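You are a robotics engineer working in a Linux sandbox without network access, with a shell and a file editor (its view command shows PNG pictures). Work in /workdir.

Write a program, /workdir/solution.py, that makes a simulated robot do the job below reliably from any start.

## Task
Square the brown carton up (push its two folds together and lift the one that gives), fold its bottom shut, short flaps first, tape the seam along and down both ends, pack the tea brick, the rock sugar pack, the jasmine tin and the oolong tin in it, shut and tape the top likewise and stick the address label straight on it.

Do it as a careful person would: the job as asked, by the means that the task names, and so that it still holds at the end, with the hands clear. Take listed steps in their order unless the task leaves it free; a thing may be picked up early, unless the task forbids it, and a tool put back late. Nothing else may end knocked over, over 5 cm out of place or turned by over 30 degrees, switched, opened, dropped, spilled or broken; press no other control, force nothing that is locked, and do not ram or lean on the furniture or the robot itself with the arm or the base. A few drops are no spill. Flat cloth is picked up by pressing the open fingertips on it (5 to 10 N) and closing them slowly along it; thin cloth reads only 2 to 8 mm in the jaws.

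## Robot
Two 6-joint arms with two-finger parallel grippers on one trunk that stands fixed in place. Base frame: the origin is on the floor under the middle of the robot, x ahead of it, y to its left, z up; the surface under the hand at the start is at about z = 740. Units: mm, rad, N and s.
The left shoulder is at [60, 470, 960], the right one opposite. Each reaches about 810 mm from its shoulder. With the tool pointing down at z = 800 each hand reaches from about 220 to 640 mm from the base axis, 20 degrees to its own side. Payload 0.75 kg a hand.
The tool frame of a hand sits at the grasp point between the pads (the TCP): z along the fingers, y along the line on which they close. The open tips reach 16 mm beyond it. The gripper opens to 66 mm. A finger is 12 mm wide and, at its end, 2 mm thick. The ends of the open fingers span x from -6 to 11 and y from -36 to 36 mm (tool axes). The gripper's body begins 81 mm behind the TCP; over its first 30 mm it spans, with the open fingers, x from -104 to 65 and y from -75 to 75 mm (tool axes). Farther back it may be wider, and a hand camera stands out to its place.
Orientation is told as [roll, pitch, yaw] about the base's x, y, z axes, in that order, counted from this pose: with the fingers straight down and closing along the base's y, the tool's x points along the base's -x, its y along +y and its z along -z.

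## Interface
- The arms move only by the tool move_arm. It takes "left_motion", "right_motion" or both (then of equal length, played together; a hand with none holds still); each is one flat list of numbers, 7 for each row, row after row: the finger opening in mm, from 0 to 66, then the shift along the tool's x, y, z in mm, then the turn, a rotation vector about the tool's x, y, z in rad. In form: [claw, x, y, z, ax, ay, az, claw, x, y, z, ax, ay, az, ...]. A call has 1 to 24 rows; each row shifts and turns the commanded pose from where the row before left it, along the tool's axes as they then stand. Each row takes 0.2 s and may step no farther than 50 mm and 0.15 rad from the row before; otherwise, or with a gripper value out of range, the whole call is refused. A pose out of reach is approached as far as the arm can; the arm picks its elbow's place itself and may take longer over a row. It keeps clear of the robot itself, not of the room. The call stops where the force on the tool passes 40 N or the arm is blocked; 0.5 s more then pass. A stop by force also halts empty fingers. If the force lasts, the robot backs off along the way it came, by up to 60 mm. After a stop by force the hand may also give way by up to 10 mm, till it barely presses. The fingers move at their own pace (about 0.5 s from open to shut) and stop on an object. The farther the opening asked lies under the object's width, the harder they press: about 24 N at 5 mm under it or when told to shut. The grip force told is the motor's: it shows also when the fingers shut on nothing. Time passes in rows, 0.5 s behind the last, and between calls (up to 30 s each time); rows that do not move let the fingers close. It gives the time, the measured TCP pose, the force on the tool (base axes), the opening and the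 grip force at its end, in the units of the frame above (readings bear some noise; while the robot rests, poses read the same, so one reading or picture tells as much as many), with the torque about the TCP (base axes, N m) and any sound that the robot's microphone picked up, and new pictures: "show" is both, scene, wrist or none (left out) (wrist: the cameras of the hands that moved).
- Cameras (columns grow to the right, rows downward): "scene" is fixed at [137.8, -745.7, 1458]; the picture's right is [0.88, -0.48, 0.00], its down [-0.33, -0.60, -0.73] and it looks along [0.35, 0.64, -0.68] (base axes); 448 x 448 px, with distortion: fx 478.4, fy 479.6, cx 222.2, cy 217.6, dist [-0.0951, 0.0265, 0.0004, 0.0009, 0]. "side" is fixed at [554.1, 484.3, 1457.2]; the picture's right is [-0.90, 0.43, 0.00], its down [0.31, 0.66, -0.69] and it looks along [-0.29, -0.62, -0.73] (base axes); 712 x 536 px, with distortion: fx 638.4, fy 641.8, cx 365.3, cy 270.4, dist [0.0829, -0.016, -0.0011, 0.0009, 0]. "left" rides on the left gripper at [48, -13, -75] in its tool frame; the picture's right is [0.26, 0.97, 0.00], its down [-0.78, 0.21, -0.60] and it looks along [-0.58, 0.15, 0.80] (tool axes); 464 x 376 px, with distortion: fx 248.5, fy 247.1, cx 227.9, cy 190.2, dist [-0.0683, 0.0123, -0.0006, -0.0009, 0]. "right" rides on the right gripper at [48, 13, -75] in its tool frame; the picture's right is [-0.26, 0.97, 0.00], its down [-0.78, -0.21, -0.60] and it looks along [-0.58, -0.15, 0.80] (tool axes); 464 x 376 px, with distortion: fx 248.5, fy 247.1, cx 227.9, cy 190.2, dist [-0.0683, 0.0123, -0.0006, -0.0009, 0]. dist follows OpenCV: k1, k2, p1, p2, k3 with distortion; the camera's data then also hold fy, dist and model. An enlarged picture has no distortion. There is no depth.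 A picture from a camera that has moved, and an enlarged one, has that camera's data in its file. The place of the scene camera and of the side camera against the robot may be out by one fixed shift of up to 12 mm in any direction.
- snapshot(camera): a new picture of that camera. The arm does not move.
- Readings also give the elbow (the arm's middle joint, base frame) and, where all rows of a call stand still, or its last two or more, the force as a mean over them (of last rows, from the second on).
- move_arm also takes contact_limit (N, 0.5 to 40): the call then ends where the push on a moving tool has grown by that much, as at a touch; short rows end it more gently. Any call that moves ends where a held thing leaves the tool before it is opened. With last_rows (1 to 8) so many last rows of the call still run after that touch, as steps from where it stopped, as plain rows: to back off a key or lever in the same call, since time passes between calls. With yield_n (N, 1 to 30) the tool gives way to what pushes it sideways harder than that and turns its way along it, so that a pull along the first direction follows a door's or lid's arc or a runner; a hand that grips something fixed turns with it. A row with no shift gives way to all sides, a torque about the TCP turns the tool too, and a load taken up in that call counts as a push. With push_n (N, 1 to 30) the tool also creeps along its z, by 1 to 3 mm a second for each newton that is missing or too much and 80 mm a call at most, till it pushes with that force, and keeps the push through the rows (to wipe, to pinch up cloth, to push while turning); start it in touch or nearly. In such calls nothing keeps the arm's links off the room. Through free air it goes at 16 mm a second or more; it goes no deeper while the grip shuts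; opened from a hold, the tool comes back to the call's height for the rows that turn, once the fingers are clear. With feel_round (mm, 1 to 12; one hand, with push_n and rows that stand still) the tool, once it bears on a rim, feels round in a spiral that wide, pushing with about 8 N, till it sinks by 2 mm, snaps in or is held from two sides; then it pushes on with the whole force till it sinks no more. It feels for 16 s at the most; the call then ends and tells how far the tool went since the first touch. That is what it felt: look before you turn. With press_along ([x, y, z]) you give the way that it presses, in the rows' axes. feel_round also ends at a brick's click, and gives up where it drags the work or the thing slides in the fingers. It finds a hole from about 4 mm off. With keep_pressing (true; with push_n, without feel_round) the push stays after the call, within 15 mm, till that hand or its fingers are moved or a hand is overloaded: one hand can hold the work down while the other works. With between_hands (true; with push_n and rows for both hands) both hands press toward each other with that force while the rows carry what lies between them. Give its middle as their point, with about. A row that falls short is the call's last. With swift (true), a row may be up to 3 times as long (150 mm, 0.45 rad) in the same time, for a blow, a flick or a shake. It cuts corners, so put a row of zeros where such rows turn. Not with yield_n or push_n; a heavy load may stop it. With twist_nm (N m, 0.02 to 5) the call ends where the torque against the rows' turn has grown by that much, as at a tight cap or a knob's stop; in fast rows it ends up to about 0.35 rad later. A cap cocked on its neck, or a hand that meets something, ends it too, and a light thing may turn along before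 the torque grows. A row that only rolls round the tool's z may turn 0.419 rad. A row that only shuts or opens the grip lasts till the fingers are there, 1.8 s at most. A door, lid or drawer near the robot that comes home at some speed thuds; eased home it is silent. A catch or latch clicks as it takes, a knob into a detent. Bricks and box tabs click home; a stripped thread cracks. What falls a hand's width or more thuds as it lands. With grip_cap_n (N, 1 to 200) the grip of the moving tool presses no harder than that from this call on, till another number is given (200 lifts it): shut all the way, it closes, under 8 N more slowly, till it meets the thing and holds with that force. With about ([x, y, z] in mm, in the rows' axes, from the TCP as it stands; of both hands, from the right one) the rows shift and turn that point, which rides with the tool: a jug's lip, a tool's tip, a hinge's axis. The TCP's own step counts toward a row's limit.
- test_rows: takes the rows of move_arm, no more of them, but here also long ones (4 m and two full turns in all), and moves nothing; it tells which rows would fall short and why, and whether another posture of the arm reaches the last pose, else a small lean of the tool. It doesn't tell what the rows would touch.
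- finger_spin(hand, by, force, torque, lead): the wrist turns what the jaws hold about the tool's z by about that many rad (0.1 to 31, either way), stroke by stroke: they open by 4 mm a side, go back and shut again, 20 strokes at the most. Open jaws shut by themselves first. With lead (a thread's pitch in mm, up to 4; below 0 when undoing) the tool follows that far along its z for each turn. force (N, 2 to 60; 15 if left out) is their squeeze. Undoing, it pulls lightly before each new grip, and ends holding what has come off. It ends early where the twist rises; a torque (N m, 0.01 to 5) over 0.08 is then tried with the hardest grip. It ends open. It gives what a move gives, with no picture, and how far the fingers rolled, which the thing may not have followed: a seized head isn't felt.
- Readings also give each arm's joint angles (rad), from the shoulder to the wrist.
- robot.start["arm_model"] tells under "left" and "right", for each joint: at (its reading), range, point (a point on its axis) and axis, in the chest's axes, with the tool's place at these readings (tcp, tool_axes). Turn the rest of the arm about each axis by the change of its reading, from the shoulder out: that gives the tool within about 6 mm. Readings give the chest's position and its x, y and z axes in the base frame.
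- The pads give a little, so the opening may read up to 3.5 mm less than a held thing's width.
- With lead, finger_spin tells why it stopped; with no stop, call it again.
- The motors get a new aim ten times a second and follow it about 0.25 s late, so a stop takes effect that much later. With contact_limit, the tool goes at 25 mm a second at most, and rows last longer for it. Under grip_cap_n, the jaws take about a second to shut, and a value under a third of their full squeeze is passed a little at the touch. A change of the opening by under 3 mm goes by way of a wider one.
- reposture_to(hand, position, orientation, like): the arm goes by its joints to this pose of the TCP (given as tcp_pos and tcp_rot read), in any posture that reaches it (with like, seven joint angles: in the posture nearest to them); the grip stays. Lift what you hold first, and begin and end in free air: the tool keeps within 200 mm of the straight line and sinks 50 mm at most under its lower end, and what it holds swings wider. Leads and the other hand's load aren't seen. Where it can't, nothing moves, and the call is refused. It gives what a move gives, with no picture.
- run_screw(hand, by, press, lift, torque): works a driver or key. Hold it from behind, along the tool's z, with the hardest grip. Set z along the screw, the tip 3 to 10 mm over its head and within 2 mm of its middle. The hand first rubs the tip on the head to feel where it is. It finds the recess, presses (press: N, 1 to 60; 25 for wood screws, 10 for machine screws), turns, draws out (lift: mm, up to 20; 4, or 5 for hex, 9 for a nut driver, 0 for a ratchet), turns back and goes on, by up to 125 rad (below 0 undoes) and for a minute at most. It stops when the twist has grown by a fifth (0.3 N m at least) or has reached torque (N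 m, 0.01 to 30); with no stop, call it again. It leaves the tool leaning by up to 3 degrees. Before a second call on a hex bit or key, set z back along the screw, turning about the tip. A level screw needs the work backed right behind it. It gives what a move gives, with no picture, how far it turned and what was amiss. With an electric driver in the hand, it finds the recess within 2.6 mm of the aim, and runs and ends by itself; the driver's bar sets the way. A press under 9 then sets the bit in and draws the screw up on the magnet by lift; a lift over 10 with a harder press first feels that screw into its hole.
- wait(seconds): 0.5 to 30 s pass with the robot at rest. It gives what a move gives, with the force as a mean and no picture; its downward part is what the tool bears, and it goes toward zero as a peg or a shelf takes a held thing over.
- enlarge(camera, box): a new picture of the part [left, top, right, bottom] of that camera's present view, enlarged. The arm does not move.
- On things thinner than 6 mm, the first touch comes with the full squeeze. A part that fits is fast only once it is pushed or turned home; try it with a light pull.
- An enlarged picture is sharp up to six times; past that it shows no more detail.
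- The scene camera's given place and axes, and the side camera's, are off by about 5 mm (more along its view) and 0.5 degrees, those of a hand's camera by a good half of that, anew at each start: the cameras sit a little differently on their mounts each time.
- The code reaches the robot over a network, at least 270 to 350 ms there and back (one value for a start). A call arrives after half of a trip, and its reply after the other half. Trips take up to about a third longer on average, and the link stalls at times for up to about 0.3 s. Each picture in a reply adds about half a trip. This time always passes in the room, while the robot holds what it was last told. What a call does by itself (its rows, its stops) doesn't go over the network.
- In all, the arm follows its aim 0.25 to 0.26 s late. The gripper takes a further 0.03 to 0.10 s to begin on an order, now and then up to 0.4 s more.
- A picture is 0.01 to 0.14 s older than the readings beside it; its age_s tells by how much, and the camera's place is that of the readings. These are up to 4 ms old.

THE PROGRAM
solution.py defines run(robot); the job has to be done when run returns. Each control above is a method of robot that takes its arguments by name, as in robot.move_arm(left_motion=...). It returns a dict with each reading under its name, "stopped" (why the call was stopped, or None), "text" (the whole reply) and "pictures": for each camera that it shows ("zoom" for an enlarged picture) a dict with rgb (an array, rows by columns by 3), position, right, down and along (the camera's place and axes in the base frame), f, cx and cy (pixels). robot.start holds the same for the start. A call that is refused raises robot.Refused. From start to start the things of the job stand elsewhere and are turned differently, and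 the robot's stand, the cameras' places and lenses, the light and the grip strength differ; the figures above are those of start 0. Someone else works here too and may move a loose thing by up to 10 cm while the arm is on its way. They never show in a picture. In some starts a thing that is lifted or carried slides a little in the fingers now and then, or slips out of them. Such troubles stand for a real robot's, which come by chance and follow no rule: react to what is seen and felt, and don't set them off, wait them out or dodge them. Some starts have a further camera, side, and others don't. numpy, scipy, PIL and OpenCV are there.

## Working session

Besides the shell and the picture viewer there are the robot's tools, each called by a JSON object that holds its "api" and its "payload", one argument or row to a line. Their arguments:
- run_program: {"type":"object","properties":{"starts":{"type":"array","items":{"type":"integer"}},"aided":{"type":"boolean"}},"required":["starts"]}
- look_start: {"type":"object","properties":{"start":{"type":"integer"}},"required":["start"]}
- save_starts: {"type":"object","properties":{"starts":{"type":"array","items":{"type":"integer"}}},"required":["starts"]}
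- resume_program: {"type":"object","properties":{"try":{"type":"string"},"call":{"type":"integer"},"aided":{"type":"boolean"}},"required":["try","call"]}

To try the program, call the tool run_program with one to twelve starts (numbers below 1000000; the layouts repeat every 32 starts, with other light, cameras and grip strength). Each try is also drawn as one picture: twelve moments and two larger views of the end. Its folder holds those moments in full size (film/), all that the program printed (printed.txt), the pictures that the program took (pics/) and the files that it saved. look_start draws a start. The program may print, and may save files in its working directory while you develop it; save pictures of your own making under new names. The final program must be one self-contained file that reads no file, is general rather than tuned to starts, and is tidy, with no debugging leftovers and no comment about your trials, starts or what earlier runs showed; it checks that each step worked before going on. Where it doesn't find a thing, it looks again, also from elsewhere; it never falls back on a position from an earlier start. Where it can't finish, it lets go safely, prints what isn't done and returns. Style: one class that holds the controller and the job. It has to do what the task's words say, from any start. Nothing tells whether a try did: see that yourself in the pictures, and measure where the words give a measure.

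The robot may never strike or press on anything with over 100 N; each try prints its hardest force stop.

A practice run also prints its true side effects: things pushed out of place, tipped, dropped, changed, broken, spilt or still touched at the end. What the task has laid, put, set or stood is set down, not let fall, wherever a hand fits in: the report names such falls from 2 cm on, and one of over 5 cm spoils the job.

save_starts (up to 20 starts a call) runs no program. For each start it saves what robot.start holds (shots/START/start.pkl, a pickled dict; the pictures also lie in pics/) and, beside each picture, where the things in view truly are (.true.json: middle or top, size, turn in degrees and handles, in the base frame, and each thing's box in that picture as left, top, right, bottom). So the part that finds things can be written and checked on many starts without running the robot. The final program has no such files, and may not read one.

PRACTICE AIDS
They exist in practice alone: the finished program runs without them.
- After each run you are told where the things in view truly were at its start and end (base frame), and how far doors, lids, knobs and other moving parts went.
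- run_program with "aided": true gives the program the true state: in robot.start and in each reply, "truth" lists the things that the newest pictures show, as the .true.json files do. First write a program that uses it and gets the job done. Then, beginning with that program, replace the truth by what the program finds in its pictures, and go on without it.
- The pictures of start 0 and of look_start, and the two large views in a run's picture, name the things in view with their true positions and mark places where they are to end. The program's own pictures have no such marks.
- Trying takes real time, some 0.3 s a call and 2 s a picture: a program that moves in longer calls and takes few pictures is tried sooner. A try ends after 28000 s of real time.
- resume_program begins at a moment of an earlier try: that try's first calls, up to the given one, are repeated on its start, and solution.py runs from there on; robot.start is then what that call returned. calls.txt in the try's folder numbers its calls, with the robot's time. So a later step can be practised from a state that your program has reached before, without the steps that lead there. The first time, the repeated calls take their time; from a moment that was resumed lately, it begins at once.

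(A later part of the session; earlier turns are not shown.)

```bash
cd /workdir; sed -n 331,608p src/c_control.py
```

```text
            self.grip(hand, min(self.opening(hand) + 20, WIDE))
        if self.room(hand, [[self.aim(hand)]])[0] < 25:
            ways = [[shifted(backed(self.aim(hand), back * t), Z * up * t) for t in (0.3, 0.6, 1)]
                    for back, up in ((70, 0), (60, 30), (30, 60), (0, 70), (35, 10), (0, 30))]
            self.go(hand, *ways[np.argmax(self.room(hand, ways) - np.arange(len(ways)))], step=15)
        if self.room(hand, [[self.aim(hand)]], ignore=('carton',))[0] > 0:
            self.reposture(hand)

    def attempt(self, step, *arguments, tries=4):
        """Does a step; if it goes wrong, the hands back off and it is begun again."""
        for left in range(tries)[::-1]:
            try:
                return step(*arguments)
            except Trouble as trouble:
                if not left:
                    raise
                print(f'Once more, as {trouble}.')
            for hand in HANDS:
                with suppress(Trouble):
                    self.back_off(hand)

    # ----------------------------------------------------------------------------------------------------- looking

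    def camera_pose(self, view, offset, shift, mount):
        """Where a picture was taken from, given the errors of the arm's readings and of the camera's mount."""
        told = true = self.cameras[view.camera].first.told
        if view.camera in HANDS:
            position, axes = forward(view.camera, view.joints + offset)[:2]
            told, true = ((p + a @ HAND_CAMERA[view.camera][0], a) for p, a in (view.tool, (position + shift, axes)))
        position, axes = nudged(true, mount)
        change = axes @ told[1].T
        return position + change @ (view.told[0] - told[0]), change @ view.told[1]

    def locate(self, view):
        arm = self.arms.get(view.camera, SimpleNamespace(offset=0, shift=0))
        view.pose = self.camera_pose(view, arm.offset, arm.shift, self.cameras[view.camera].mount)

    def view(self, name, picture):
        view, camera = make_view(picture), self.cameras[name]
        view.camera = name
        if name in HANDS:
            view.joints, view.tool = self.told_joints(name), self.told_pose(name)
        self.locate(view)
        tint = table_tint(view) if len(camera.tints) < 9 else None
        camera.tints += [] if tint is None else [tint]
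        view.warmth, view.masks = colour_masks(view.rgb, np.median(camera.tints or [PLAIN_TINT], 0))
        return view

    def snap(self, *names):
        return [self.view(name, self.robot.snapshot(camera=name)['pictures'][name]) for name in names]

    def viewpoints(self, hand, target, distances, tilts, azimuths=range(0, 360, 30), margin=50):
        """Joint angles at which a hand's camera has the target in view ahead of the fingers."""
        ray = frame(HAND_CAMERA[hand][1], X)
        poses = []
        for tilt in tilts:
            for azimuth in azimuths:
                along = heading(azimuth) * sin(tilt) - Z * cos(tilt)
                for roll in range(0, 360, 30):
                    axes = frame(along, heading(azimuth + 180)) @ turn(Z, roll) @ ray.T
                    poses += [(target - along * d - axes @ HAND_CAMERA[hand][0], axes) for d in distances]
        joints, slack = self.solve(hand, *map(np.array, zip(*poses)))
        joints = joints[(slack > 35) & (joint_room(joints) > 0.25)]
        joints = joints[self.clearance(hand, joints) > margin] if len(joints) else joints
        if not len(joints):
            raise Trouble(f'the {hand} camera cannot be brought to bear')
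        positions, axes = self.pose_at(hand, joints)
        boxes = [box for box in self.boxes() if distance_to(box, target) > 10]
        unseen = hidden(boxes, (positions + axes @ HAND_CAMERA[hand][0])[:, None], target + ring(25, 25, 0)).sum(1)
        return joints[unseen == unseen.min()]

    def look_from(self, hand, goal):
        self.travel(hand, goal, WIDE, show='wrist')
        return self.view(hand, self.reading['pictures'][hand])

    def look_at(self, hand, target, distances=(260, 340, 420), tilts=(15, 30, 45), **options):
        """A picture of the target from the nearest good viewpoint."""
        joints = self.viewpoints(hand, target, distances, tilts, **options)
        return self.look_from(hand, joints[np.linalg.norm((joints - self.arms[hand].goal) * JOINT_LEVER, axis=1).argmin()])

    def park(self, *hands):
        for hand in hands or HANDS:
            if np.any(self.arms[hand].goal != PARKED[hand]):
                self.travel(hand, PARKED[hand], WIDE)

    # ------------------------------------------------------------------------------------------------- calibration

    def adjust(self, views, place, reaches):
        """Fits the errors of both arms and of all cameras, and the flat carton's place, to the carton's outline."""
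        names = list(self.cameras)
        spread = np.concatenate([(50, 50, 10)] + [ARM_SPREAD if name in HANDS else FIXED_SPREAD for name in names])
        values = np.zeros(len(spread))

        def errors_of(name, scaled):
            first = 3 + 15 * names.index(name)
            return np.split((scaled * spread)[first:first + 15], [6, 9])

        def carton(scaled):
            return [placed(part, place + (scaled * spread)[:3]) for part in flat_shape()]

        def errors(scaled):
            corners = np.vstack(carton(scaled))
            return np.concatenate([misses(edges, corners, self.camera_pose(edges.view, *errors_of(edges.view.camera,
                                   scaled))) * edges.scale * 0.5 for edges in matches] + [scaled])

        for reach in reaches:
            matches = [match(view, carton(values), reach) for view in views]
            result = least_squares(errors, values, loss='soft_l1', max_nfev=12)
            values = result.x
            for name in names:
                offset, shift, self.cameras[name].mount = errors_of(name, values)
                if name in HANDS:
                    self.arms[name].goal = self.arms[name].goal + offset - self.arms[name].offset
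                    self.arms[name].offset, self.arms[name].shift = offset, shift
            for view in views:
                self.locate(view)
        corners = np.vstack(carton(values))
        agreeing = [(np.abs(misses(edges, corners)) < 2.5).sum() / max(1, len(edges.edges)) for edges in matches]
        return place + (values * spread)[:3], np.array(agreeing)

    def calibrate(self):
        """Looks at the flat carton from many postures to learn how far the arms and cameras are from their readings."""
        self.obstacles = {'unseen': [block((0, 0, 0), (150, -900, 0), (900, 900, 110)),
                                     block((0, 0, 0), (540, -900, 0), (900, 900, 450))]}
        for hand in HANDS:
            self.reposture(hand)
        self.park()
        views = self.snap(*self.cameras)
        place = find_flat([view for view in views if view.camera in self.fixed])
        for hand in HANDS:
            candidates = self.viewpoints(hand, placed(np.zeros(3), place), (300, 380, 460), (10, 25, 40, 52), margin=40)
            for joints in spread_out(candidates, 9):
                views.append(self.look_from(hand, joints))
            self.park(hand)
        for view in views:
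            if view.camera in HANDS:
                sight(view, [placed(part, place) for part in flat_shape()])
        place, agreeing = self.adjust(views, place, (8, 4, 2.5))
        if np.sort(agreeing)[2] < 0.7:
            raise Trouble('the pictures of the carton do not agree')
        self.note_flat(place)
        return views

    # ------------------------------------------------------------------------------------------------- the things

    def note(self, name, place):
        self.places[name] = np.array(place, float)
        self.obstacles[name] = [block(place, *corners) for corners in self.models[name].boxes]

    def note_seen(self, name, place):
        """A thing belongs where it is first seen, or where someone else has put it since."""
        if name not in self.homes or name not in self.fallen and apart(place, self.places[name], 30, 180):
            self.homes[name] = place
        self.note(name, place)

    def spots(self, name, model, low, high, pitch=16):
        """Places between two corners of the table where a thing may stand, clear of the other things."""
        points = grid((*low, TABLE + 10), (*high, TABLE + 10), (*((np.array(high) - low) // pitch + 1).astype(int), 1))
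        for box in self.boxes(name):
            points = points[distance_to(box, points) > 8]
        return np.vstack([np.c_[points[:, :2], np.full(len(points), yaw)] for yaw in model.yaws])

    def note_flat(self, place):
        self.places['carton'] = place
        self.obstacles['carton'] = [block(place, (-190, -131, 0), (190, 131, 14))]

    def carton_parts(self, shear, flaps):
        """The squared carton's panels about its place. Its x points left, its y toward the robot."""
        parts = tube_shape(flaps, [90 * self.carton.sealed] * 4, shear)
        parts = [part @ turn(X, -90 * self.carton.lying).T for part in parts]
        return [part - Z * np.vstack(parts)[:, 2].min() for part in parts]

    def note_carton(self, place, **state):
        vars(self.carton).update(state)
        corners = np.vstack(self.carton_parts(self.carton.shear, self.carton.flaps))
        self.places['carton'] = np.array([*place[:2], wrap(place[2])])
        self.obstacles['carton'] = [block(place, corners.min(0), corners.max(0))]

    def fit_carton(self, views, flaps):
        """Fits the carton with its flaps at about those angles: place, shear and flap angles, and the agreement."""
        def shape(values):
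            return [placed(part, values) for part in self.carton_parts(values[3], values[4:])]

        known, shear = self.places['carton'], self.carton.shear
        points = np.vstack([part[::2] * 0.8 + part.mean(0) * 0.2 for part in self.carton_parts(shear, flaps)])
        sought = search(views, 'card', points, places_near(known, 120, 30, (17, 17, 7)))[0]
        return [fit(views, shape, np.r_[place, shear, flaps], (20, 20, 8, 5, 6, 6, 6, 6), outside=('table', 'white', 'dark'))
                for place in (known, sought)]

    def see_carton(self, hands=HANDS, states=()):
        """Finds the squared carton anew with the fixed cameras and those hands' cameras.

        Its flaps may be as last noted or in one of those states.
        """
        if hands:
            self.park(*hands)
        views = self.snap(*hands, *self.fixed)
        fits = [result for flaps in (self.carton.flaps, *states) for result in self.fit_carton(views, flaps)]
        values, agreeing = max(fits, key=lambda result: result[1])
        self.seen = views, values, agreeing
        self.cs()
        if agreeing < 0.4:
            raise Trouble('the carton does not look as it should')
        self.note_carton(values[:3], shear=values[3], flaps=np.clip(values[4:], -45, 90))

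    def on_carton(self, point, axes, force=(0, 0, 0), tip=None, place=None):
        """A pose with its force, all given in the carton's axes."""
        place, shear = self.places['carton'] if place is None else place, self.carton.shear
        point = np.array([point[0] + point[1] * sin(shear), point[1] * cos(shear), point[2]])
        return *by_tip(placed(point, place), turn(Z, place[2]) @ axes, tip), turn(Z, place[2]) @ force

    def spot(self, name, views):
        """Notes where a thing is, if those pictures show it. One that has fallen may lie on any side."""
        region, expected = REGIONS.get(name, REGIONS['goods']), self.places.get(name)
        models = MODELS[name] if name in self.fallen else [self.models[name]]
        found = [(*find(views, model, self.spots(name, model, *region), self.boxes(name), expected), model)
                 for model in models]
        place, agreeing, model = max(found, key=lambda result: result[1])
        self.spotted(name, views, found)  # DEV
        if place is not None:
            self.models[name] = model
            self.note_seen(name, place)
        return place is not None

    def seek(self, name, views):
        """Finds a thing on the table, in the pictures at hand or else in new ones from one place after another."""
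        low, high = REGIONS.get(name, REGIONS['goods'])
        for stand in grid((*low, TABLE), (*high, TABLE), (5, 7, 1))[[17, 12, 22, 15, 19, 8, 26, 11, 24]]:
            if self.spot(name, views):
                return
            self.fallen.add(name)
            hand = 'left' if stand[1] > -100 else 'right'
            with suppress(Trouble):
                self.park(OTHER[hand])
                views = views[-2:] + [self.look_at(hand, stand, (340, 420, 500))]
        raise Trouble(f'the {name} is not to be seen')

    def see(self, name):
        """Looks at a thing from close by, and once more if it has been moved."""
        for _ in range(2):
            middle = placed(self.models[name].points.mean(0), self.places[name])
            hand = 'left' if middle[1] > -60 else 'right'
            self.park(OTHER[hand])
            self.seek(name, [*self.snap(*self.fixed), self.look_at(hand, middle)])
            if np.linalg.norm(placed(self.models[name].points.mean(0), self.places[name]) - middle) < 50:
                break
        return self.places[name]

    def see_again(self, name, views):
        """By how much a thing is off its noted place in pictures taken just before it is gripped."""
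        model, place = self.models[name], self.places[name]
        spots = self.spots(name, model, place[:2] - 112, place[:2] + 112)
        seen = find(views, model, spots, self.boxes(name), place)
        self.spotted(name, views, [(*seen, model)])  # DEV
        if seen[0] is not None:
            self.note_seen(name, seen[0])
            change = np.r_[(seen[0] - place)[:2], 0 if model.round else wrap(seen[0][2] - place[2], 180)]
            if np.linalg.norm(change) < 14:
                return change
        raise Trouble(f'the {name} has been moved')

    def survey(self):
        """Calibrates, and finds the things on the table and the table's front edge."""
        views = self.calibrate()
        for hand, y, tilts in (('left', 80, (25, 35)), ('left', 240, (0, 15)), ('right', -540, (0, 15))):
            views.append(self.look_at(hand, np.array([420, y, TABLE]), (380, 440), tilts))
        views += self.snap(*self.fixed)
        for name in MODELS:
            self.seek(name, views)
        self.fallen.clear()
        del self.obstacles['unseen']
        points = grid((150, -650, TABLE), (330, 350, TABLE), (37, 40, 1)).reshape(37, 40, 3)
        shown = sum(sample(view.masks['table'], project(view, points)) for view in views).sum(1)
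        self.edge = points[np.argmax(shown > shown.max() / 2), 0, 0]

    def free_around(self, points, ignore=('carton',)):
        """For each set of points, its least distance from the things on the table."""
        return np.min([distance_to(box, points).min(-1) for box in self.boxes(*ignore)], 0)
```

```bash
cd /workdir; cat src/f_tape.py
```

```text
    # ------------------------------------------------------------------------------------------------- the tape gun

    def gun_way(self, place, slant, skew, stand):
        """Places of the gun that stand it up on its nose, as the fingers can only hold it hanging, and bring it to
        the carton's near end. It begins slanted and skewed about the spot where it is gripped, as the wrist needs.
        """
        first, carton = turn(Z, place[2] + skew) @ turn(X, -slant), self.places['carton']
        nose, stand = by_tip(placed(GUN_GRIP, place), first, GUN_GRIP - GUN_NOSE)[0], np.array([*stand, TABLE])
        ahead = bearing(stand - SHOULDER['right'])
        keys = np.array([(*nose, ahead + wrap(place[2] + skew - ahead), 0, slant), (*stand, ahead + 45, 32, 0),
                         (*stand, ahead + 95, 58, 0), (*stand, ahead + 135, 80, 0), (*(stand + Z * 22), ahead + 135, 80, 0),
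                         (*placed(np.array([-190, 0, 22]), carton), carton[2] + 90, 80, 0)])
        stops = np.vstack([*(np.linspace(a, b, n, False) for a, b, n in zip(keys, keys[1:], (6, 4, 3, 1, 4))), keys[-1]])
        return [by_tip(point, turn(Z, yaw) @ turn(Y, pitch) @ turn(X, -slant), GUN_NOSE)
                for *point, yaw, pitch, slant in stops]

    def see_gun_in_hand(self):
        """Measures how the gun sits in the fingers, by its red handle and the rim of its hub."""
        if self.opening('right') < 12:
            raise Trouble('the tape gun is not in the hand')
        view, (position, axes) = self.snap('right')[0], self.pose('right')
        hub = drum(130, 26, 37, 52, 53)
        parts = [grid((-55, -10, 14), (71.5, 10, 42)), hub[hub[:, 0] < 120]]

        def seat(values):
            own = rotation(np.radians([0, *values[2:]])) @ ON_GUN
            return by_tip(np.array([values[0], 0, values[1]]), own, GUN_GRIP)

        def shape(values):
            origin, own = seat(values)
            return [position + (origin + part @ own.T) @ axes.T for part in parts]

        guesses = [(0, 12, 0), (12, 10, 0), (0, 0, -14), (0, 0, 14)] + [(slid, 0, 0) for slid in range(0, 99, 14)]
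        fits = [fit([view], shape, (*guess, 0), (10, 8, 10, 4), (9, 4, 2, 1.2), inside='pink', outside=('not pink',))
                for guess in guesses]
        values, agreeing = max(fits, key=lambda result: result[1])
        print(self.robot.calls, 'seat', values, round(agreeing, 2), self.opening('right'), self.reading['right_grasp_force'])  # DEV
        if agreeing > 0.6:
            self.hold('right', 'tape gun', *seat(values))

    def grip_gun(self, above, pose, flipped):
        """Comes down on the gun, after a last look at it, and shuts the fingers."""
        model, place = self.models['tape gun'], self.places['tape gun']
        self.travel('right', self.solve('right', *above, flipped)[0], model.gap, margin=30)
        self.settle('right')
        seen = place + self.see_again('tape gun', self.snap('right', *self.fixed))
        above, pose = (shifted(own, placed(model.grip, seen) - placed(model.grip, place)) for own in (above, pose))
        self.go('right', backed(pose, 42), step=20)
        self.settle('right')
        self.go('right', pose, step=14)
        self.settle('right')
        if abs(self.grip('right', 0) - model.width) > 6:
            self.grip('right', model.gap)
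            self.go('right', above)
            raise Trouble('the tape gun was missed')

    def way_home(self):
        """Poses that draw the fallen gun to its place, or a part of the way. One on edge is then laid over flat."""
        model, place = self.models['tape gun'], self.places['tape gun']
        goals, overs, tilts = [self.homes['tape gun']], [0], (12, -12, 26, -26, 40, -38)
        if model.edgewise:
            (height, slope), overs = model.edgewise, (64, 52, 40)
            goals = [np.r_[placed(heading(90 - slope) * (29 + height), goal)[:2], goal[2] - slope]
                     for goal in [*goals, *GUN_CLEARINGS]]

        def plan(share, goal, over, tilt, roll):
            begin, end, twist = placed(model.grip, place), placed(model.grip, goal), wrap(goal[2] - place[2])
            way = [(begin + (end - begin) * share * t + Z * 8 * (0 < t < 1),
                    lean(place[2] + twist * share * t * t, tilt, roll)) for t in (0, 0.01, 0.2, 0.4, 0.6, 0.8, 0.99, 1)]
            hinge, (point, axes) = placed(Y * -29, goal), way[-1]
            for angle in np.linspace(0, over * (share == 1), 4)[1:]:
                tipped = turn(heading(goal[2]), angle)
                way.append((hinge + tipped @ (point - hinge), tipped @ axes))
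            return [backed(way[0], 70), *way, backed(way[-1], 70), shifted(backed(way[-1], 70), Z * 70)]

        for share in (1, 0.6, 0.3):
            with suppress(Trouble):
                return self.choose('right', partial(plan, share), goals, overs, tilts, (180, 0), enough=8, least=-2,
                                   flipped=False, gap=model.gap, ignore=('tape gun',))
        raise Trouble('the tape gun is out of reach')

    def draw_gun_home(self):
        model, place, way = self.models['tape gun'], self.places['tape gun'], self.way_home()
        print('   fetch', place, model.edgewise, self.left_room[:2])  # DEV
        self.grip_gun(*way[:2], False)
        self.go('right', *((*pose, Z * 2) for pose in way[2:8]), (*way[8], Z * 0), *way[9:-2], step=14)
        self.grip('right', model.gap)
        self.go('right', *way[-2:], step=12)
        yaw = wrap(place[2] + bearing(way[8][1][:, 1]) - bearing(way[1][1][:, 1]))
        self.note('tape gun', np.r_[(way[8][0] - turn(Z, yaw) @ model.grip)[:2], yaw])

    def turn_gun_over(self):
        """Lifts the gun, which lies upside down, by its tail till it hangs, and lays it down on its other side."""
        place = self.places['tape gun']
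        tail, yaw = placed(GUN_UPSIDE_DOWN.grip, place), place[2] + 180

        def plan(goal, stand, tilt, roll):
            top = np.array([*stand, TABLE + 315])
            way = [(tail + (top - tail) * (t, t, up), lean(yaw, tilt * (1 - t), roll))
                   for t, up in ((0, 0), (0.04, 0.15), (0.25, 0.5), (0.6, 0.85), (1, 1))]
            way += [(top, lean(yaw + wrap(goal[2] - yaw) * t, 0, roll)) for t in (0.33, 0.67, 1)]
            way += [(placed(np.array([along, 0, up]), goal), lean(goal[2], tilt, roll))
                    for along, up, tilt in ((135, 315, 55), (35, 255, 40), (-45, 170, 22), (-70, 85, 8), (-70, 27, 0))]
            return [backed(way[0], 70), *way, backed(way[-1], 80)]

        try:
            way = self.choose('right', plan, [self.homes['tape gun'], *GUN_CLEARINGS], GUN_STANDS[::3],
                              (0, -15, 15, -30, 30, -45), (180, 0), enough=8, least=-2, flipped=False, gap=GUN_FLAT.gap,
                              ignore=('tape gun',))
        except Trouble:
            return self.draw_gun_home()
        print('   over', place, self.left_room[:2])  # DEV
        self.grip_gun(*way[:2], False)
        self.go('right', *((*pose, Z * 3) for pose in way[2:-2]), (*way[-2], Z * 0), step=14)
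        self.grip('right', GUN_FLAT.gap)
        self.go('right', way[-1], step=14)
        self.note('tape gun', np.r_[way[-2][0][:2], bearing(way[-6][1][:, 2])])

    def fetch_gun(self):
        """Sees to it that the gun lies flat in its place, and tells where."""
        for _ in range(6):
            place, model = self.see('tape gun'), self.models['tape gun']
            if model is GUN_FLAT and not apart(place, self.homes['tape gun'], 35, 25):
                self.fallen.discard('tape gun')
                return place
            self.fallen.add('tape gun')
            if model is GUN_UPSIDE_DOWN:
                self.turn_gun_over()
            else:
                self.draw_gun_home()
        raise Trouble('the tape gun cannot be brought back')

    def choose_gun_way(self, place, seat):
        """Tool poses for the gun's way when it sits so in the fingers, after one above its place."""
        def plan(*choices):
            way = [by_tip(origin, axes @ seat[1].T, seat[0]) for origin, axes in self.gun_way(place, *choices)]
            return [backed(way[0], 75)] + way

        return self.choose('right', plan, np.arange(0, 14, 0.7), (0, 6, 12), GUN_STANDS, enough=3, least=-6, flipped=True,
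                           gap=GUN_FLAT.gap, ignore=('tape gun', 'table'))

    def take_gun(self):
        """Picks up the tape gun and lets it hang from the right hand."""
        seat, right = by_tip(np.zeros(3), ON_GUN, GUN_GRIP), self.arms['right']
        way = self.choose_gun_way(self.fetch_gun(), seat)
        print('   gun way', self.left_room[:2])  # DEV
        self.grip_gun(*way[:2], True)
        self.hold('right', 'tape gun', *seat)
        self.see_gun_in_hand()
        right.load.weight /= 2
        self.go('right', *way[2:-5], step=18)
        right.load.weight *= 2
        self.go('right', *way[-5:], step=18)

    def hang_gun(self):
        """Brings the hanging gun to beside the carton's near end, over the carton's top if that is in the way."""
        self.see_gun_in_hand()
        if self.roller()[0] > -END - 30:
            here, over = self.aim('right'), self.rolling((-190, 70, 190, 0))
            way = [(np.maximum(here[0], (-np.inf, -np.inf, over[0][2])), here[1]), over[:2]]
            self.go('right', *((point, frame(heading(bearing(axes[:, 2])) + Z * 0.08, axes[:, 0]), Z * 0)
                               for point, axes in way), step=25)
            self.see_gun_in_hand()
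        self.go('right', self.rolling((-190, 36 - self.top_height(), 186, 8)), step=25)

    def lay_gun_down(self):
        """Lays the gun down in its place, by the way that it was picked up."""
        place, right = self.homes['tape gun'], self.arms['right']
        if self.roller()[0] > -260:
            self.hang_gun()
        self.see_gun_in_hand()
        way = self.choose_gun_way(place, (right.load.origin, right.load.axes))
        print('   gun way back', self.left_room[:2])  # DEV
        here = 1 + np.argmin([np.linalg.norm(pose[1] - self.aim('right')[1]) for pose in way[1:]])
        if here > len(way) - 6:
            self.go('right', *way[here:-6:-1], step=18)
            self.settle('right', within=3)
        right.load.weight = GUN_FLAT.weight / 2
        self.go('right', *way[min(here, len(way) - 6):0:-1], step=18)
        right.load = EMPTY
        self.go('right', way[1])
        self.grip('right', GUN_FLAT.gap)
        self.go('right', way[0], step=20)
        self.note('tape gun', place)
        self.fallen.add('tape gun')

    def put_gun_back(self):
        if self.arms['right'].load.name:
            self.lay_gun_down()
        self.fetch_gun()

    # ------------------------------------------------------------------------------------------------------- taping

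    def top_height(self):
        return self.middle_height() + HINGE_LONG + BOARD

    def press_flaps(self):
        """Holds both long flaps down with the open left fingers."""
        poses = [self.on_carton((70, 0, self.top_height() + up), self.from_left(), force)
                 for up, force in ((80, Z * 0), (45, Z * 0), (20, Z * -5), (0, Z * -13), (0, (-3, 0, -16)))]
        self.travel('left', poses[0][:2], 52)
        self.settle('left', within=3)
        self.go('left', *poses[1:], step=9)
        self.note_carton(self.places['carton'], flaps=SHUT)

    def press_far_flap(self):
        """Takes the left hand off the seam, to hold the carton down beside the gun's way."""
        def plan(along, swing, tilt):
            return [self.on_carton((along, -60, self.top_height() + up), lean(180 - swing, tilt, -90), Z * -down)
                    for up, down in ((35, 0), (0, 17))]

        here = self.aim('left')
        self.go('left', (*shifted(here, Z * 12), Z * 0), backed(shifted(here, Z * 30), 60), step=15)
        with self.keeping_out((60, -36, 0), (320, 40, self.top_height() + 130)):
            way = self.choose('left', plan, (55, 70, 85, 97), (40, 33, 26), (60, 52, 68), enough=14, gap=0,
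                              ignore=('carton', 'right'))
        print('   far flap', self.left_room[:2])  # DEV
        self.travel('left', way[0][:2], 0, margin=20)
        self.settle('left', within=3)
        self.go('left', way[1], step=9)

    def rolling(self, stop, force=(0, 0, 0)):
        """The pose that has the gun at a stop and exerts that force with its roller.

        A stop tells how far the roller is along the seam and above the top, the gun's angle, and how far it dips.
        """
        (along, up, angle, dip), load = stop, self.arms['right'].load
        return self.on_carton((along, self.lane, self.top_height() + up), turn(X, dip) @ gun_axes(angle) @ load.axes.T,
                              force, load.tip)

    def roller(self):
        """Where the roller is, in the carton's axes from the middle of its top."""
        place = self.places['carton']
        return (self.tip('right') - placed(Z * self.top_height(), place)) @ turn(Z, place[2])

    def roll(self, *poses):
        """Runs the gun through those poses, and tells whether tape was heard to come off the roll."""
        first = len(self.sounds)
        self.go('right', *poses, step=8)
        self.gun_rep(first)  # DEV
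        return 'rip' in ' '.join(self.sounds[first:])

    def lanes(self):
        """Tries the gun's lane, then one to either side of it; it stays on the one where the search is left off."""
        usual = self.lane
        for aside in (0, -10, 10):
            self.lane = usual + aside
            yield
        self.lane = usual

    def meet_wall(self, side, up, angle, dip=0.0):
        """Presses the roller on an end wall, harder each time, until the tape takes. Tells how far along that is."""
        for _ in self.lanes():
            along = END + ROLLER + 14
            self.roll(self.rolling((side * along, up, angle, dip)))
            self.settle('right')
            for push in (4, 5.5, 7.5, 9.5):
                heard = self.roll(self.rolling((side * along, up, angle, dip), X * -side * push))
                along = side * self.roller()[0]
                if heard:
                    return side * along
                if along < END - 4:
                    break
        raise Trouble('the tape does not take on the wall')

    def stick(self, stops, inward, push):
        """Rolls tape on from stop to stop. A piece where none comes off the roll is rolled again, harder or aside."""
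        lift = np.array([inward[0], inward[2], 0, 0]) * -12
        for begin, end in zip(stops, stops[1:]):
            if not self.roll(*(self.rolling(stop, inward * push) for stop in (begin, end))):
                for _ in self.lanes():
                    if self.roll(self.rolling(end + lift), self.rolling(begin + lift),
                                 *(self.rolling(stop, inward * (push + 2)) for stop in (begin, end))):
                        break
                else:
                    raise Trouble('the tape does not take')

    def tape_near_end(self):
        """Rolls the tape up the near wall and round its edge, where the roller is lifted over the flaps' ends."""
        at, low = self.rolling, 240 if self.carton.sealed else 252
        self.go('right', at((-END - 67, 30, 205, 0)), at((-END - 52, -40, low, 0)), step=20)
        wall = self.meet_wall(-1, -50, low)
        self.stick(np.array([(wall, -50, low, 0), (wall, -10, 254, 0)]), X, 6.5)
        self.roll(*map(at, [(wall - 3, -8, 248, 0), (wall - 2, 12, 222, 0), (6 - END, ROLLER + 5, 197, 0)]))
        self.roll(at((10 - END, ROLLER, 192, 0), (1, 0, -7)))
        self.roll(at((12 - END, ROLLER + 5, 190, 0)), at((25 - END, ROLLER + 4, 187, 0)))

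    def tape_far_end(self):
        """Rolls the tape round the far edge and down the wall, and draws the gun away, which cuts the tape."""
        at, wall = self.rolling, END + ROLLER

        def plan(angle, dip):
            return [at((wall, -14, angle, dip / 4)), at((wall, -50, angle, dip)), at((wall + 18, -50, angle, dip))]

        options = list(product((86, 92, 98, 104), (0, 6, 12, 18)))
        room = self.room('right', [plan(*option) for option in options], ignore=('carton', 'left'))
        angle, dip = options[(np.minimum(room, 12) - np.dot(options, (0.15, 0.1))).argmax()]
        print('   far wall', angle, dip, room.max())  # DEV
        self.roll(at((wall + 3, 9, 150, 0), Z * -3), at((wall + 12, 0, 115, 0)))
        wall = self.meet_wall(1, -14, angle, dip / 4)
        self.stick(np.array([(wall, -14, angle, dip / 4), (wall, -43, angle, dip * 0.8)]), -X, 6.5)
        whole = 'snap' not in ' '.join(self.sounds)
        self.roll(at((wall, -52, angle, dip), X * -6.5))
        self.roll(at((wall + 14, -48, angle + 4, dip)))
        away = (END + 42, -42, 130, dip / 2), (END + 85, -15, 148, 0), (END + 100, 60, 158, 0)
        self.go('right', *map(at, away), step=12)
        return whole

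    def lay_tape(self):
        """Runs the gun up one end, along the seam and down the other end. Tells whether the tape stayed whole."""
        stops = np.linspace((26 - END, ROLLER, 186, 0), (END + 2, ROLLER, 168, 0), 7)
        self.sounds = []
        self.tape_near_end()
        self.stick(stops[:3], -Z, 7)
        self.press_far_flap()
        self.stick(stops[2:], -Z, 7)
        whole = self.tape_far_end()
        self.go('left', (*shifted(self.aim('left'), Z * 20), Z * 0), step=10)
        self.go('right', self.rolling((END + 60, 90, 175, 0)), step=25)
        return whole

    def bare_spots(self):
        """How many spots along the seam and down its two ends show no tape."""
        self.see_carton(states=[SPRUNG])
        place, top = self.places['carton'], self.top_height()
        views = self.snap(*self.cameras)
        for hand, side in (('right', -1), ('left', 1)):
            views.append(self.look_at(hand, placed((side * END, 0, top - 15), place), (220, 290, 360), (40, 50, 60),
                                      azimuths=place[2] + 90 + side * 90 + np.arange(-45, 46, 15), margin=35))
            self.park(hand)
        spots = [((side * END, 0, top - down), X * side) for side in (-1, 1) for down in (10, 30)]
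        spots += [((along, 0, top), Z) for along in range(-100, 101, 20)]
        points, normals = (np.array(values) for values in zip(*spots))
        taped = np.zeros(len(spots), bool)
        for view in views:
            across = placed(points[:, None] + Y * np.array([-10, 10, -45, 45])[:, None], place)
            warmth = sample(view.warmth, project(view, across))
            lane, beside = warmth[:, :2].mean(1), warmth[:, 2:].mean(1)
            sight_line = (view.pose[0] - across[:, 0]) @ turn(Z, place[2])
            facing = (sight_line * normals).sum(1) > 0.25 * np.linalg.norm(sight_line, axis=1)
            taped |= facing & (lane > 1.08) & (lane > beside + 0.22)
        print('   taped', taped.astype(int))  # DEV
        return (~taped).sum()

    def amiss_for_taping(self):
        """Whether the gun has turned in the fingers, or the carton has left its place."""
        return self.arms['right'].load.axes[0, 0] < cos(14) or self.astray(1.3)

    def tape_once(self):
        """One strip from end to end. Tells whether it went on in one piece."""
        right = self.arms['right']
        self.park('left')
        if right.load.name:
            self.see_gun_in_hand()
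            self.see_carton(('left',), [SPRUNG])
            if self.roller()[0] < -260 or self.amiss_for_taping():
                self.lay_gun_down()
        if not right.load.name:
            self.line_up()
            self.take_gun()
        self.hang_gun()
        self.see_carton(('left',), [SPRUNG])
        if self.amiss_for_taping():
            raise Trouble('the tape gun or the carton has shifted')
        self.press_flaps()
        return self.lay_tape()

    def tape(self):
        """Tapes the seam, and again where the sound or a look tells that tape is missing."""
        for _ in range(3):
            if not self.attempt(self.tape_once, tries=7):
                print('Once more, as the tape broke off.')
                self.attempt(self.tape_once, tries=5)
            self.attempt(self.put_gun_back, tries=6)
            if not self.attempt(self.bare_spots):
                return
        raise Trouble('the tape does not hold everywhere')
```

```bash
cd /workdir; tail -45 runs/107_start5/log.txt | cut -c1-220; cat tmp/run.py
```

```text
!! fell 15 (array([ 504., -623.,  789.]), 39.0, 90) [[431.0, -683.0, 772.0]] None
222 spot tape gun 3 [ 449. -681.   20.] 0.34 err [18.  2.] yaw -19 tilt 90 | [ 434. -683.   39.] 0.59 err [ 3. -0.] yaw 0 tilt 90 | None 0.27  | None 0.27 
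225 spot tape gun 3 None 0.27  | [ 434. -683.   40.] 0.62 err [ 3. -0.] yaw 1 tilt 90 | None 0.27  | None 0.27 
   fetch [ 433.9 -683.4   39.6] (32, -21) (np.float64(25.54998627612224), [array([ 374.8, -440.8,  -14. ]), 64, 12, 0])
232 spot tape gun 3 [ 418. -696.   38.] 0.57 err [-13. -13.] yaw -1 tilt 90
Once more, as the tape gun has been moved.
239 spot tape gun 3 None 0.27  | [ 444. -674.  224.] 0.58 err [13.  9.] yaw 5 tilt 90 | [ 429. -704.   46.] 0.28 err [ -2. -21.] yaw 7 tilt 90 | [ 409. -696.   37.] 0.28 err [-22. -13.] yaw -2 tilt 90
242 spot tape gun 3 None 0.27  | [ 436. -684.   40.] 0.36 err [ 5. -1.] yaw 1 tilt 90 | None 0.27  | None 0.27 
   fetch [ 435.6 -684.2   40.1] (32, -21) (np.float64(25.54998627612224), [array([ 374.8, -440.8,  -14. ]), 64, 12, 0])
246 spot tape gun 3 [ 418. -696.   38.] 0.59 err [-13. -13.] yaw -1 tilt 90
Once more, as the tape gun has been moved.
253 spot tape gun 3 [ 438. -674.  222.] 0.37 err [7. 9.] yaw 3 tilt 90 | [ 443. -675.  223.] 0.60 err [12.  8.] yaw 4 tilt 90 | [ 440. -695.   47.] 0.37 err [  9. -12.] yaw 8 tilt 90 | None 0.27 
256 spot tape gun 3 None 0.27  | [ 435. -684.   41.] 0.39 err [ 4. -1.] yaw 2 tilt 90 | None 0.27  | None 0.27 
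   fetch [ 435.  -684.    40.7] (32, -21) (np.float64(25.54998627612224), [array([ 374.8, -440.8,  -14. ]), 64, 12, 0])
260 spot tape gun 3 [ 433. -684.   39.] 0.42 err [ 2. -1.] yaw -0 tilt 90
270 spot tape gun 3 [ 348. -498.  316.] 0.61 err [ 0. -1.] yaw -0 tilt 0 | None 0.27  | None 0.27  | None 0.27 
273 spot tape gun 3 [ 349. -500.  316.] 0.66 err [ 1. -3.] yaw -0 tilt 0 | None 0.27  | None 0.27  | None 0.27 
   fetch [ 349.  -499.8  316. ] None (np.float64(7.686344861716975), [array([ 461.8, -559.3,   28.7]), 0, 12, 0])
281 spot tape gun 3 [ 348. -498.  316.] 0.57 err [ 0. -1.] yaw 0 tilt 0
   JUMP 289 red tape gun [111.  51.   1.] 72
294 spot tape gun 3 [ 464. -558.   28.] 0.61 err [ 1. -2.] yaw 1 tilt 0 | [ 468. -552.  206.] 0.27 err [5. 4.] yaw -1 tilt 0 | None 0.27  | None 0.27 
!! ok 15 (array([ 538., -498.,  769.]), 27.0, 0) [[463.0, -556.0, 769.0]] [ 461.8 -559.3   28.7]
[d15 call 294 t 701 cpu 111]
==== drop 12
297 spot tape gun 3 [ 464. -559.   28.] 0.65 err [ 1. -3.] yaw 1 tilt 0
305 spot tape gun 3 [ 465. -558.   27.] 0.64 err [ 2. -2.] yaw 0 tilt 0
!! fell 12 (array([ 449., -711.,  789.]), 73.0, 90) [[423.0, -800.0, 772.0]] None
323 spot tape gun 3 None 0.27  | None 0.27  | None 0.27  | None 0.27 
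324 spot tape gun 3 None 0.27  | [ 422. -804.   72.] 0.35 err [1. 0.] yaw -1 tilt 90 | None 0.27  | None 0.27 
327 spot tape gun 3 [ 428. -810.   64.] 0.31 err [ 7. -6.] yaw -9 tilt 90 | [ 424. -807.   73.] 0.71 err [ 3. -3.] yaw 0 tilt 90 | None 0.27  | None 0.27 
   fetch [ 423.9 -807.3   73.4] (32, -21) (np.float64(25.54998627612224), [array([ 374.8, -440.8,  -14. ]), 64, 12, 0])
336 spot tape gun 3 None 0.27 
Once more, as the tape gun has been moved.
343 spot tape gun 3 [ 430. -802.   69.] 0.30 err [9. 2.] yaw -4 tilt 90 | [ 425. -804.   74.] 0.43 err [ 4. -0.] yaw 1 tilt 90 | [ 414. -810.   69.] 0.30 err [-7. -6.] yaw -4 tilt 90 | [ 416. -811.   72.] 0.29 err [-5. -
   fetch [ 425.3 -804.3   73.6] (32, -21) (np.float64(25.54998627612224), [array([ 374.8, -440.8,  -14. ]), 64, 12, 0])
347 spot tape gun 3 None 0.27 
Once more, as the tape gun has been moved.
354 spot tape gun 3 [ 431. -801.   69.] 0.29 err [10.  3.] yaw -4 tilt 90 | [ 426. -804.   73.] 0.44 err [5. 0.] yaw 0 tilt 90 | [ 414. -807.   68.] 0.32 err [-7. -3.] yaw -5 tilt 90 | None 0.27 
   fetch [ 425.7 -803.7   73.4] (32, -21) (np.float64(25.54998627612224), [array([ 374.8, -440.8,  -14. ]), 64, 12, 0])
358 spot tape gun 3 None 0.27 
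Once more, as the tape gun has been moved.
365 spot tape gun 3 [ 430. -801.   69.] 0.29 err [9. 3.] yaw -4 tilt 90 | [ 423. -809.   73.] 0.43 err [ 2. -5.] yaw 0 tilt 90 | [ 414. -804.   68.] 0.32 err [-7.  0.] yaw -5 tilt 90 | None 0.27 
   fetch [ 422.8 -808.6   73.1] (32, -21) (np.float64(25.54998627612224), [array([ 374.8, -440.8,  -14. ]), 64, 12, 0])
370 spot tape gun 3 None 0.27 
!! drop 12 the tape gun has been moved

FP = {3: [319.4, 152.5, 1061.5], 5: [327.8, 133.0, 1040.2], 9: [339.1, 100.3, 1035.7], 7: [332.2, 122.0, 992.3], 20: [332.3, 120.5, 1011.6], 28: [382.9, 167.5, 972.5]}
def which(robot):
    return next((s for s, p in FP.items() if np.abs(np.array(p) - robot.start['left_tcp_pos']).max() < 0.6), None)

def drops(robot, stages):
    j = job(robot, stop=4)
    for k in stages:
        print('==== drop', k)
        def once():
            seat, right = by_tip(np.zeros(3), ON_GUN, GUN_GRIP), j.arms['right']
            if k < 20:
                way = j.choose_gun_way(j.fetch_gun(), seat)
                j.grip_gun(*way[:2], True); j.hold('right', 'tape gun', *seat); right.load.weight /= 2
                j.go('right', *way[2:k + 1], step=18)
            else:
                j.take_gun(); j.hang_gun()
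                j.go('right', j.rolling((-END - 67, 30, 205, 0)), step=20)
                if k == 21: j.go('right', j.rolling((-END - 52, -40, 250, 0)), step=20)
                if k == 22: j.go('right', j.rolling((-END, 70, 190, 0)), j.rolling((END + 60, 90, 175, 0)), step=20)
        j.attempt(once)
        try:
            j.grip('right', 34); j.robot.wait(seconds=3); j.shift('right', Z * 30)
        except Trouble as t:
            print(t)
        j.snap('scene'); j.grip('right', 0); j.back_off('right'); j.snap('scene')
        print('!! fell', k, j.true_place('red tape gun'), j.robot.T['red tape gun']['handles'], j.arms['right'].load.name)
        try:
            j.attempt(j.put_gun_back, tries=4)
        except Trouble as t:
            print('!! drop', k, t); j.snap(*j.cameras); return
        print('!! ok', k, j.true_place('red tape gun'), j.robot.T['red tape gun']['handles'], j.homes['tape gun'])
        j.save('d%d' % k)

@guarded
def run(robot):
    s = which(robot)
    plan = {5: (9, 15, 12, 16, 18, 14), 20: (15, 16, 11, 17, 14, 19)}
    if s in plan:
        return drops(robot, plan[s])
    job(robot)
```

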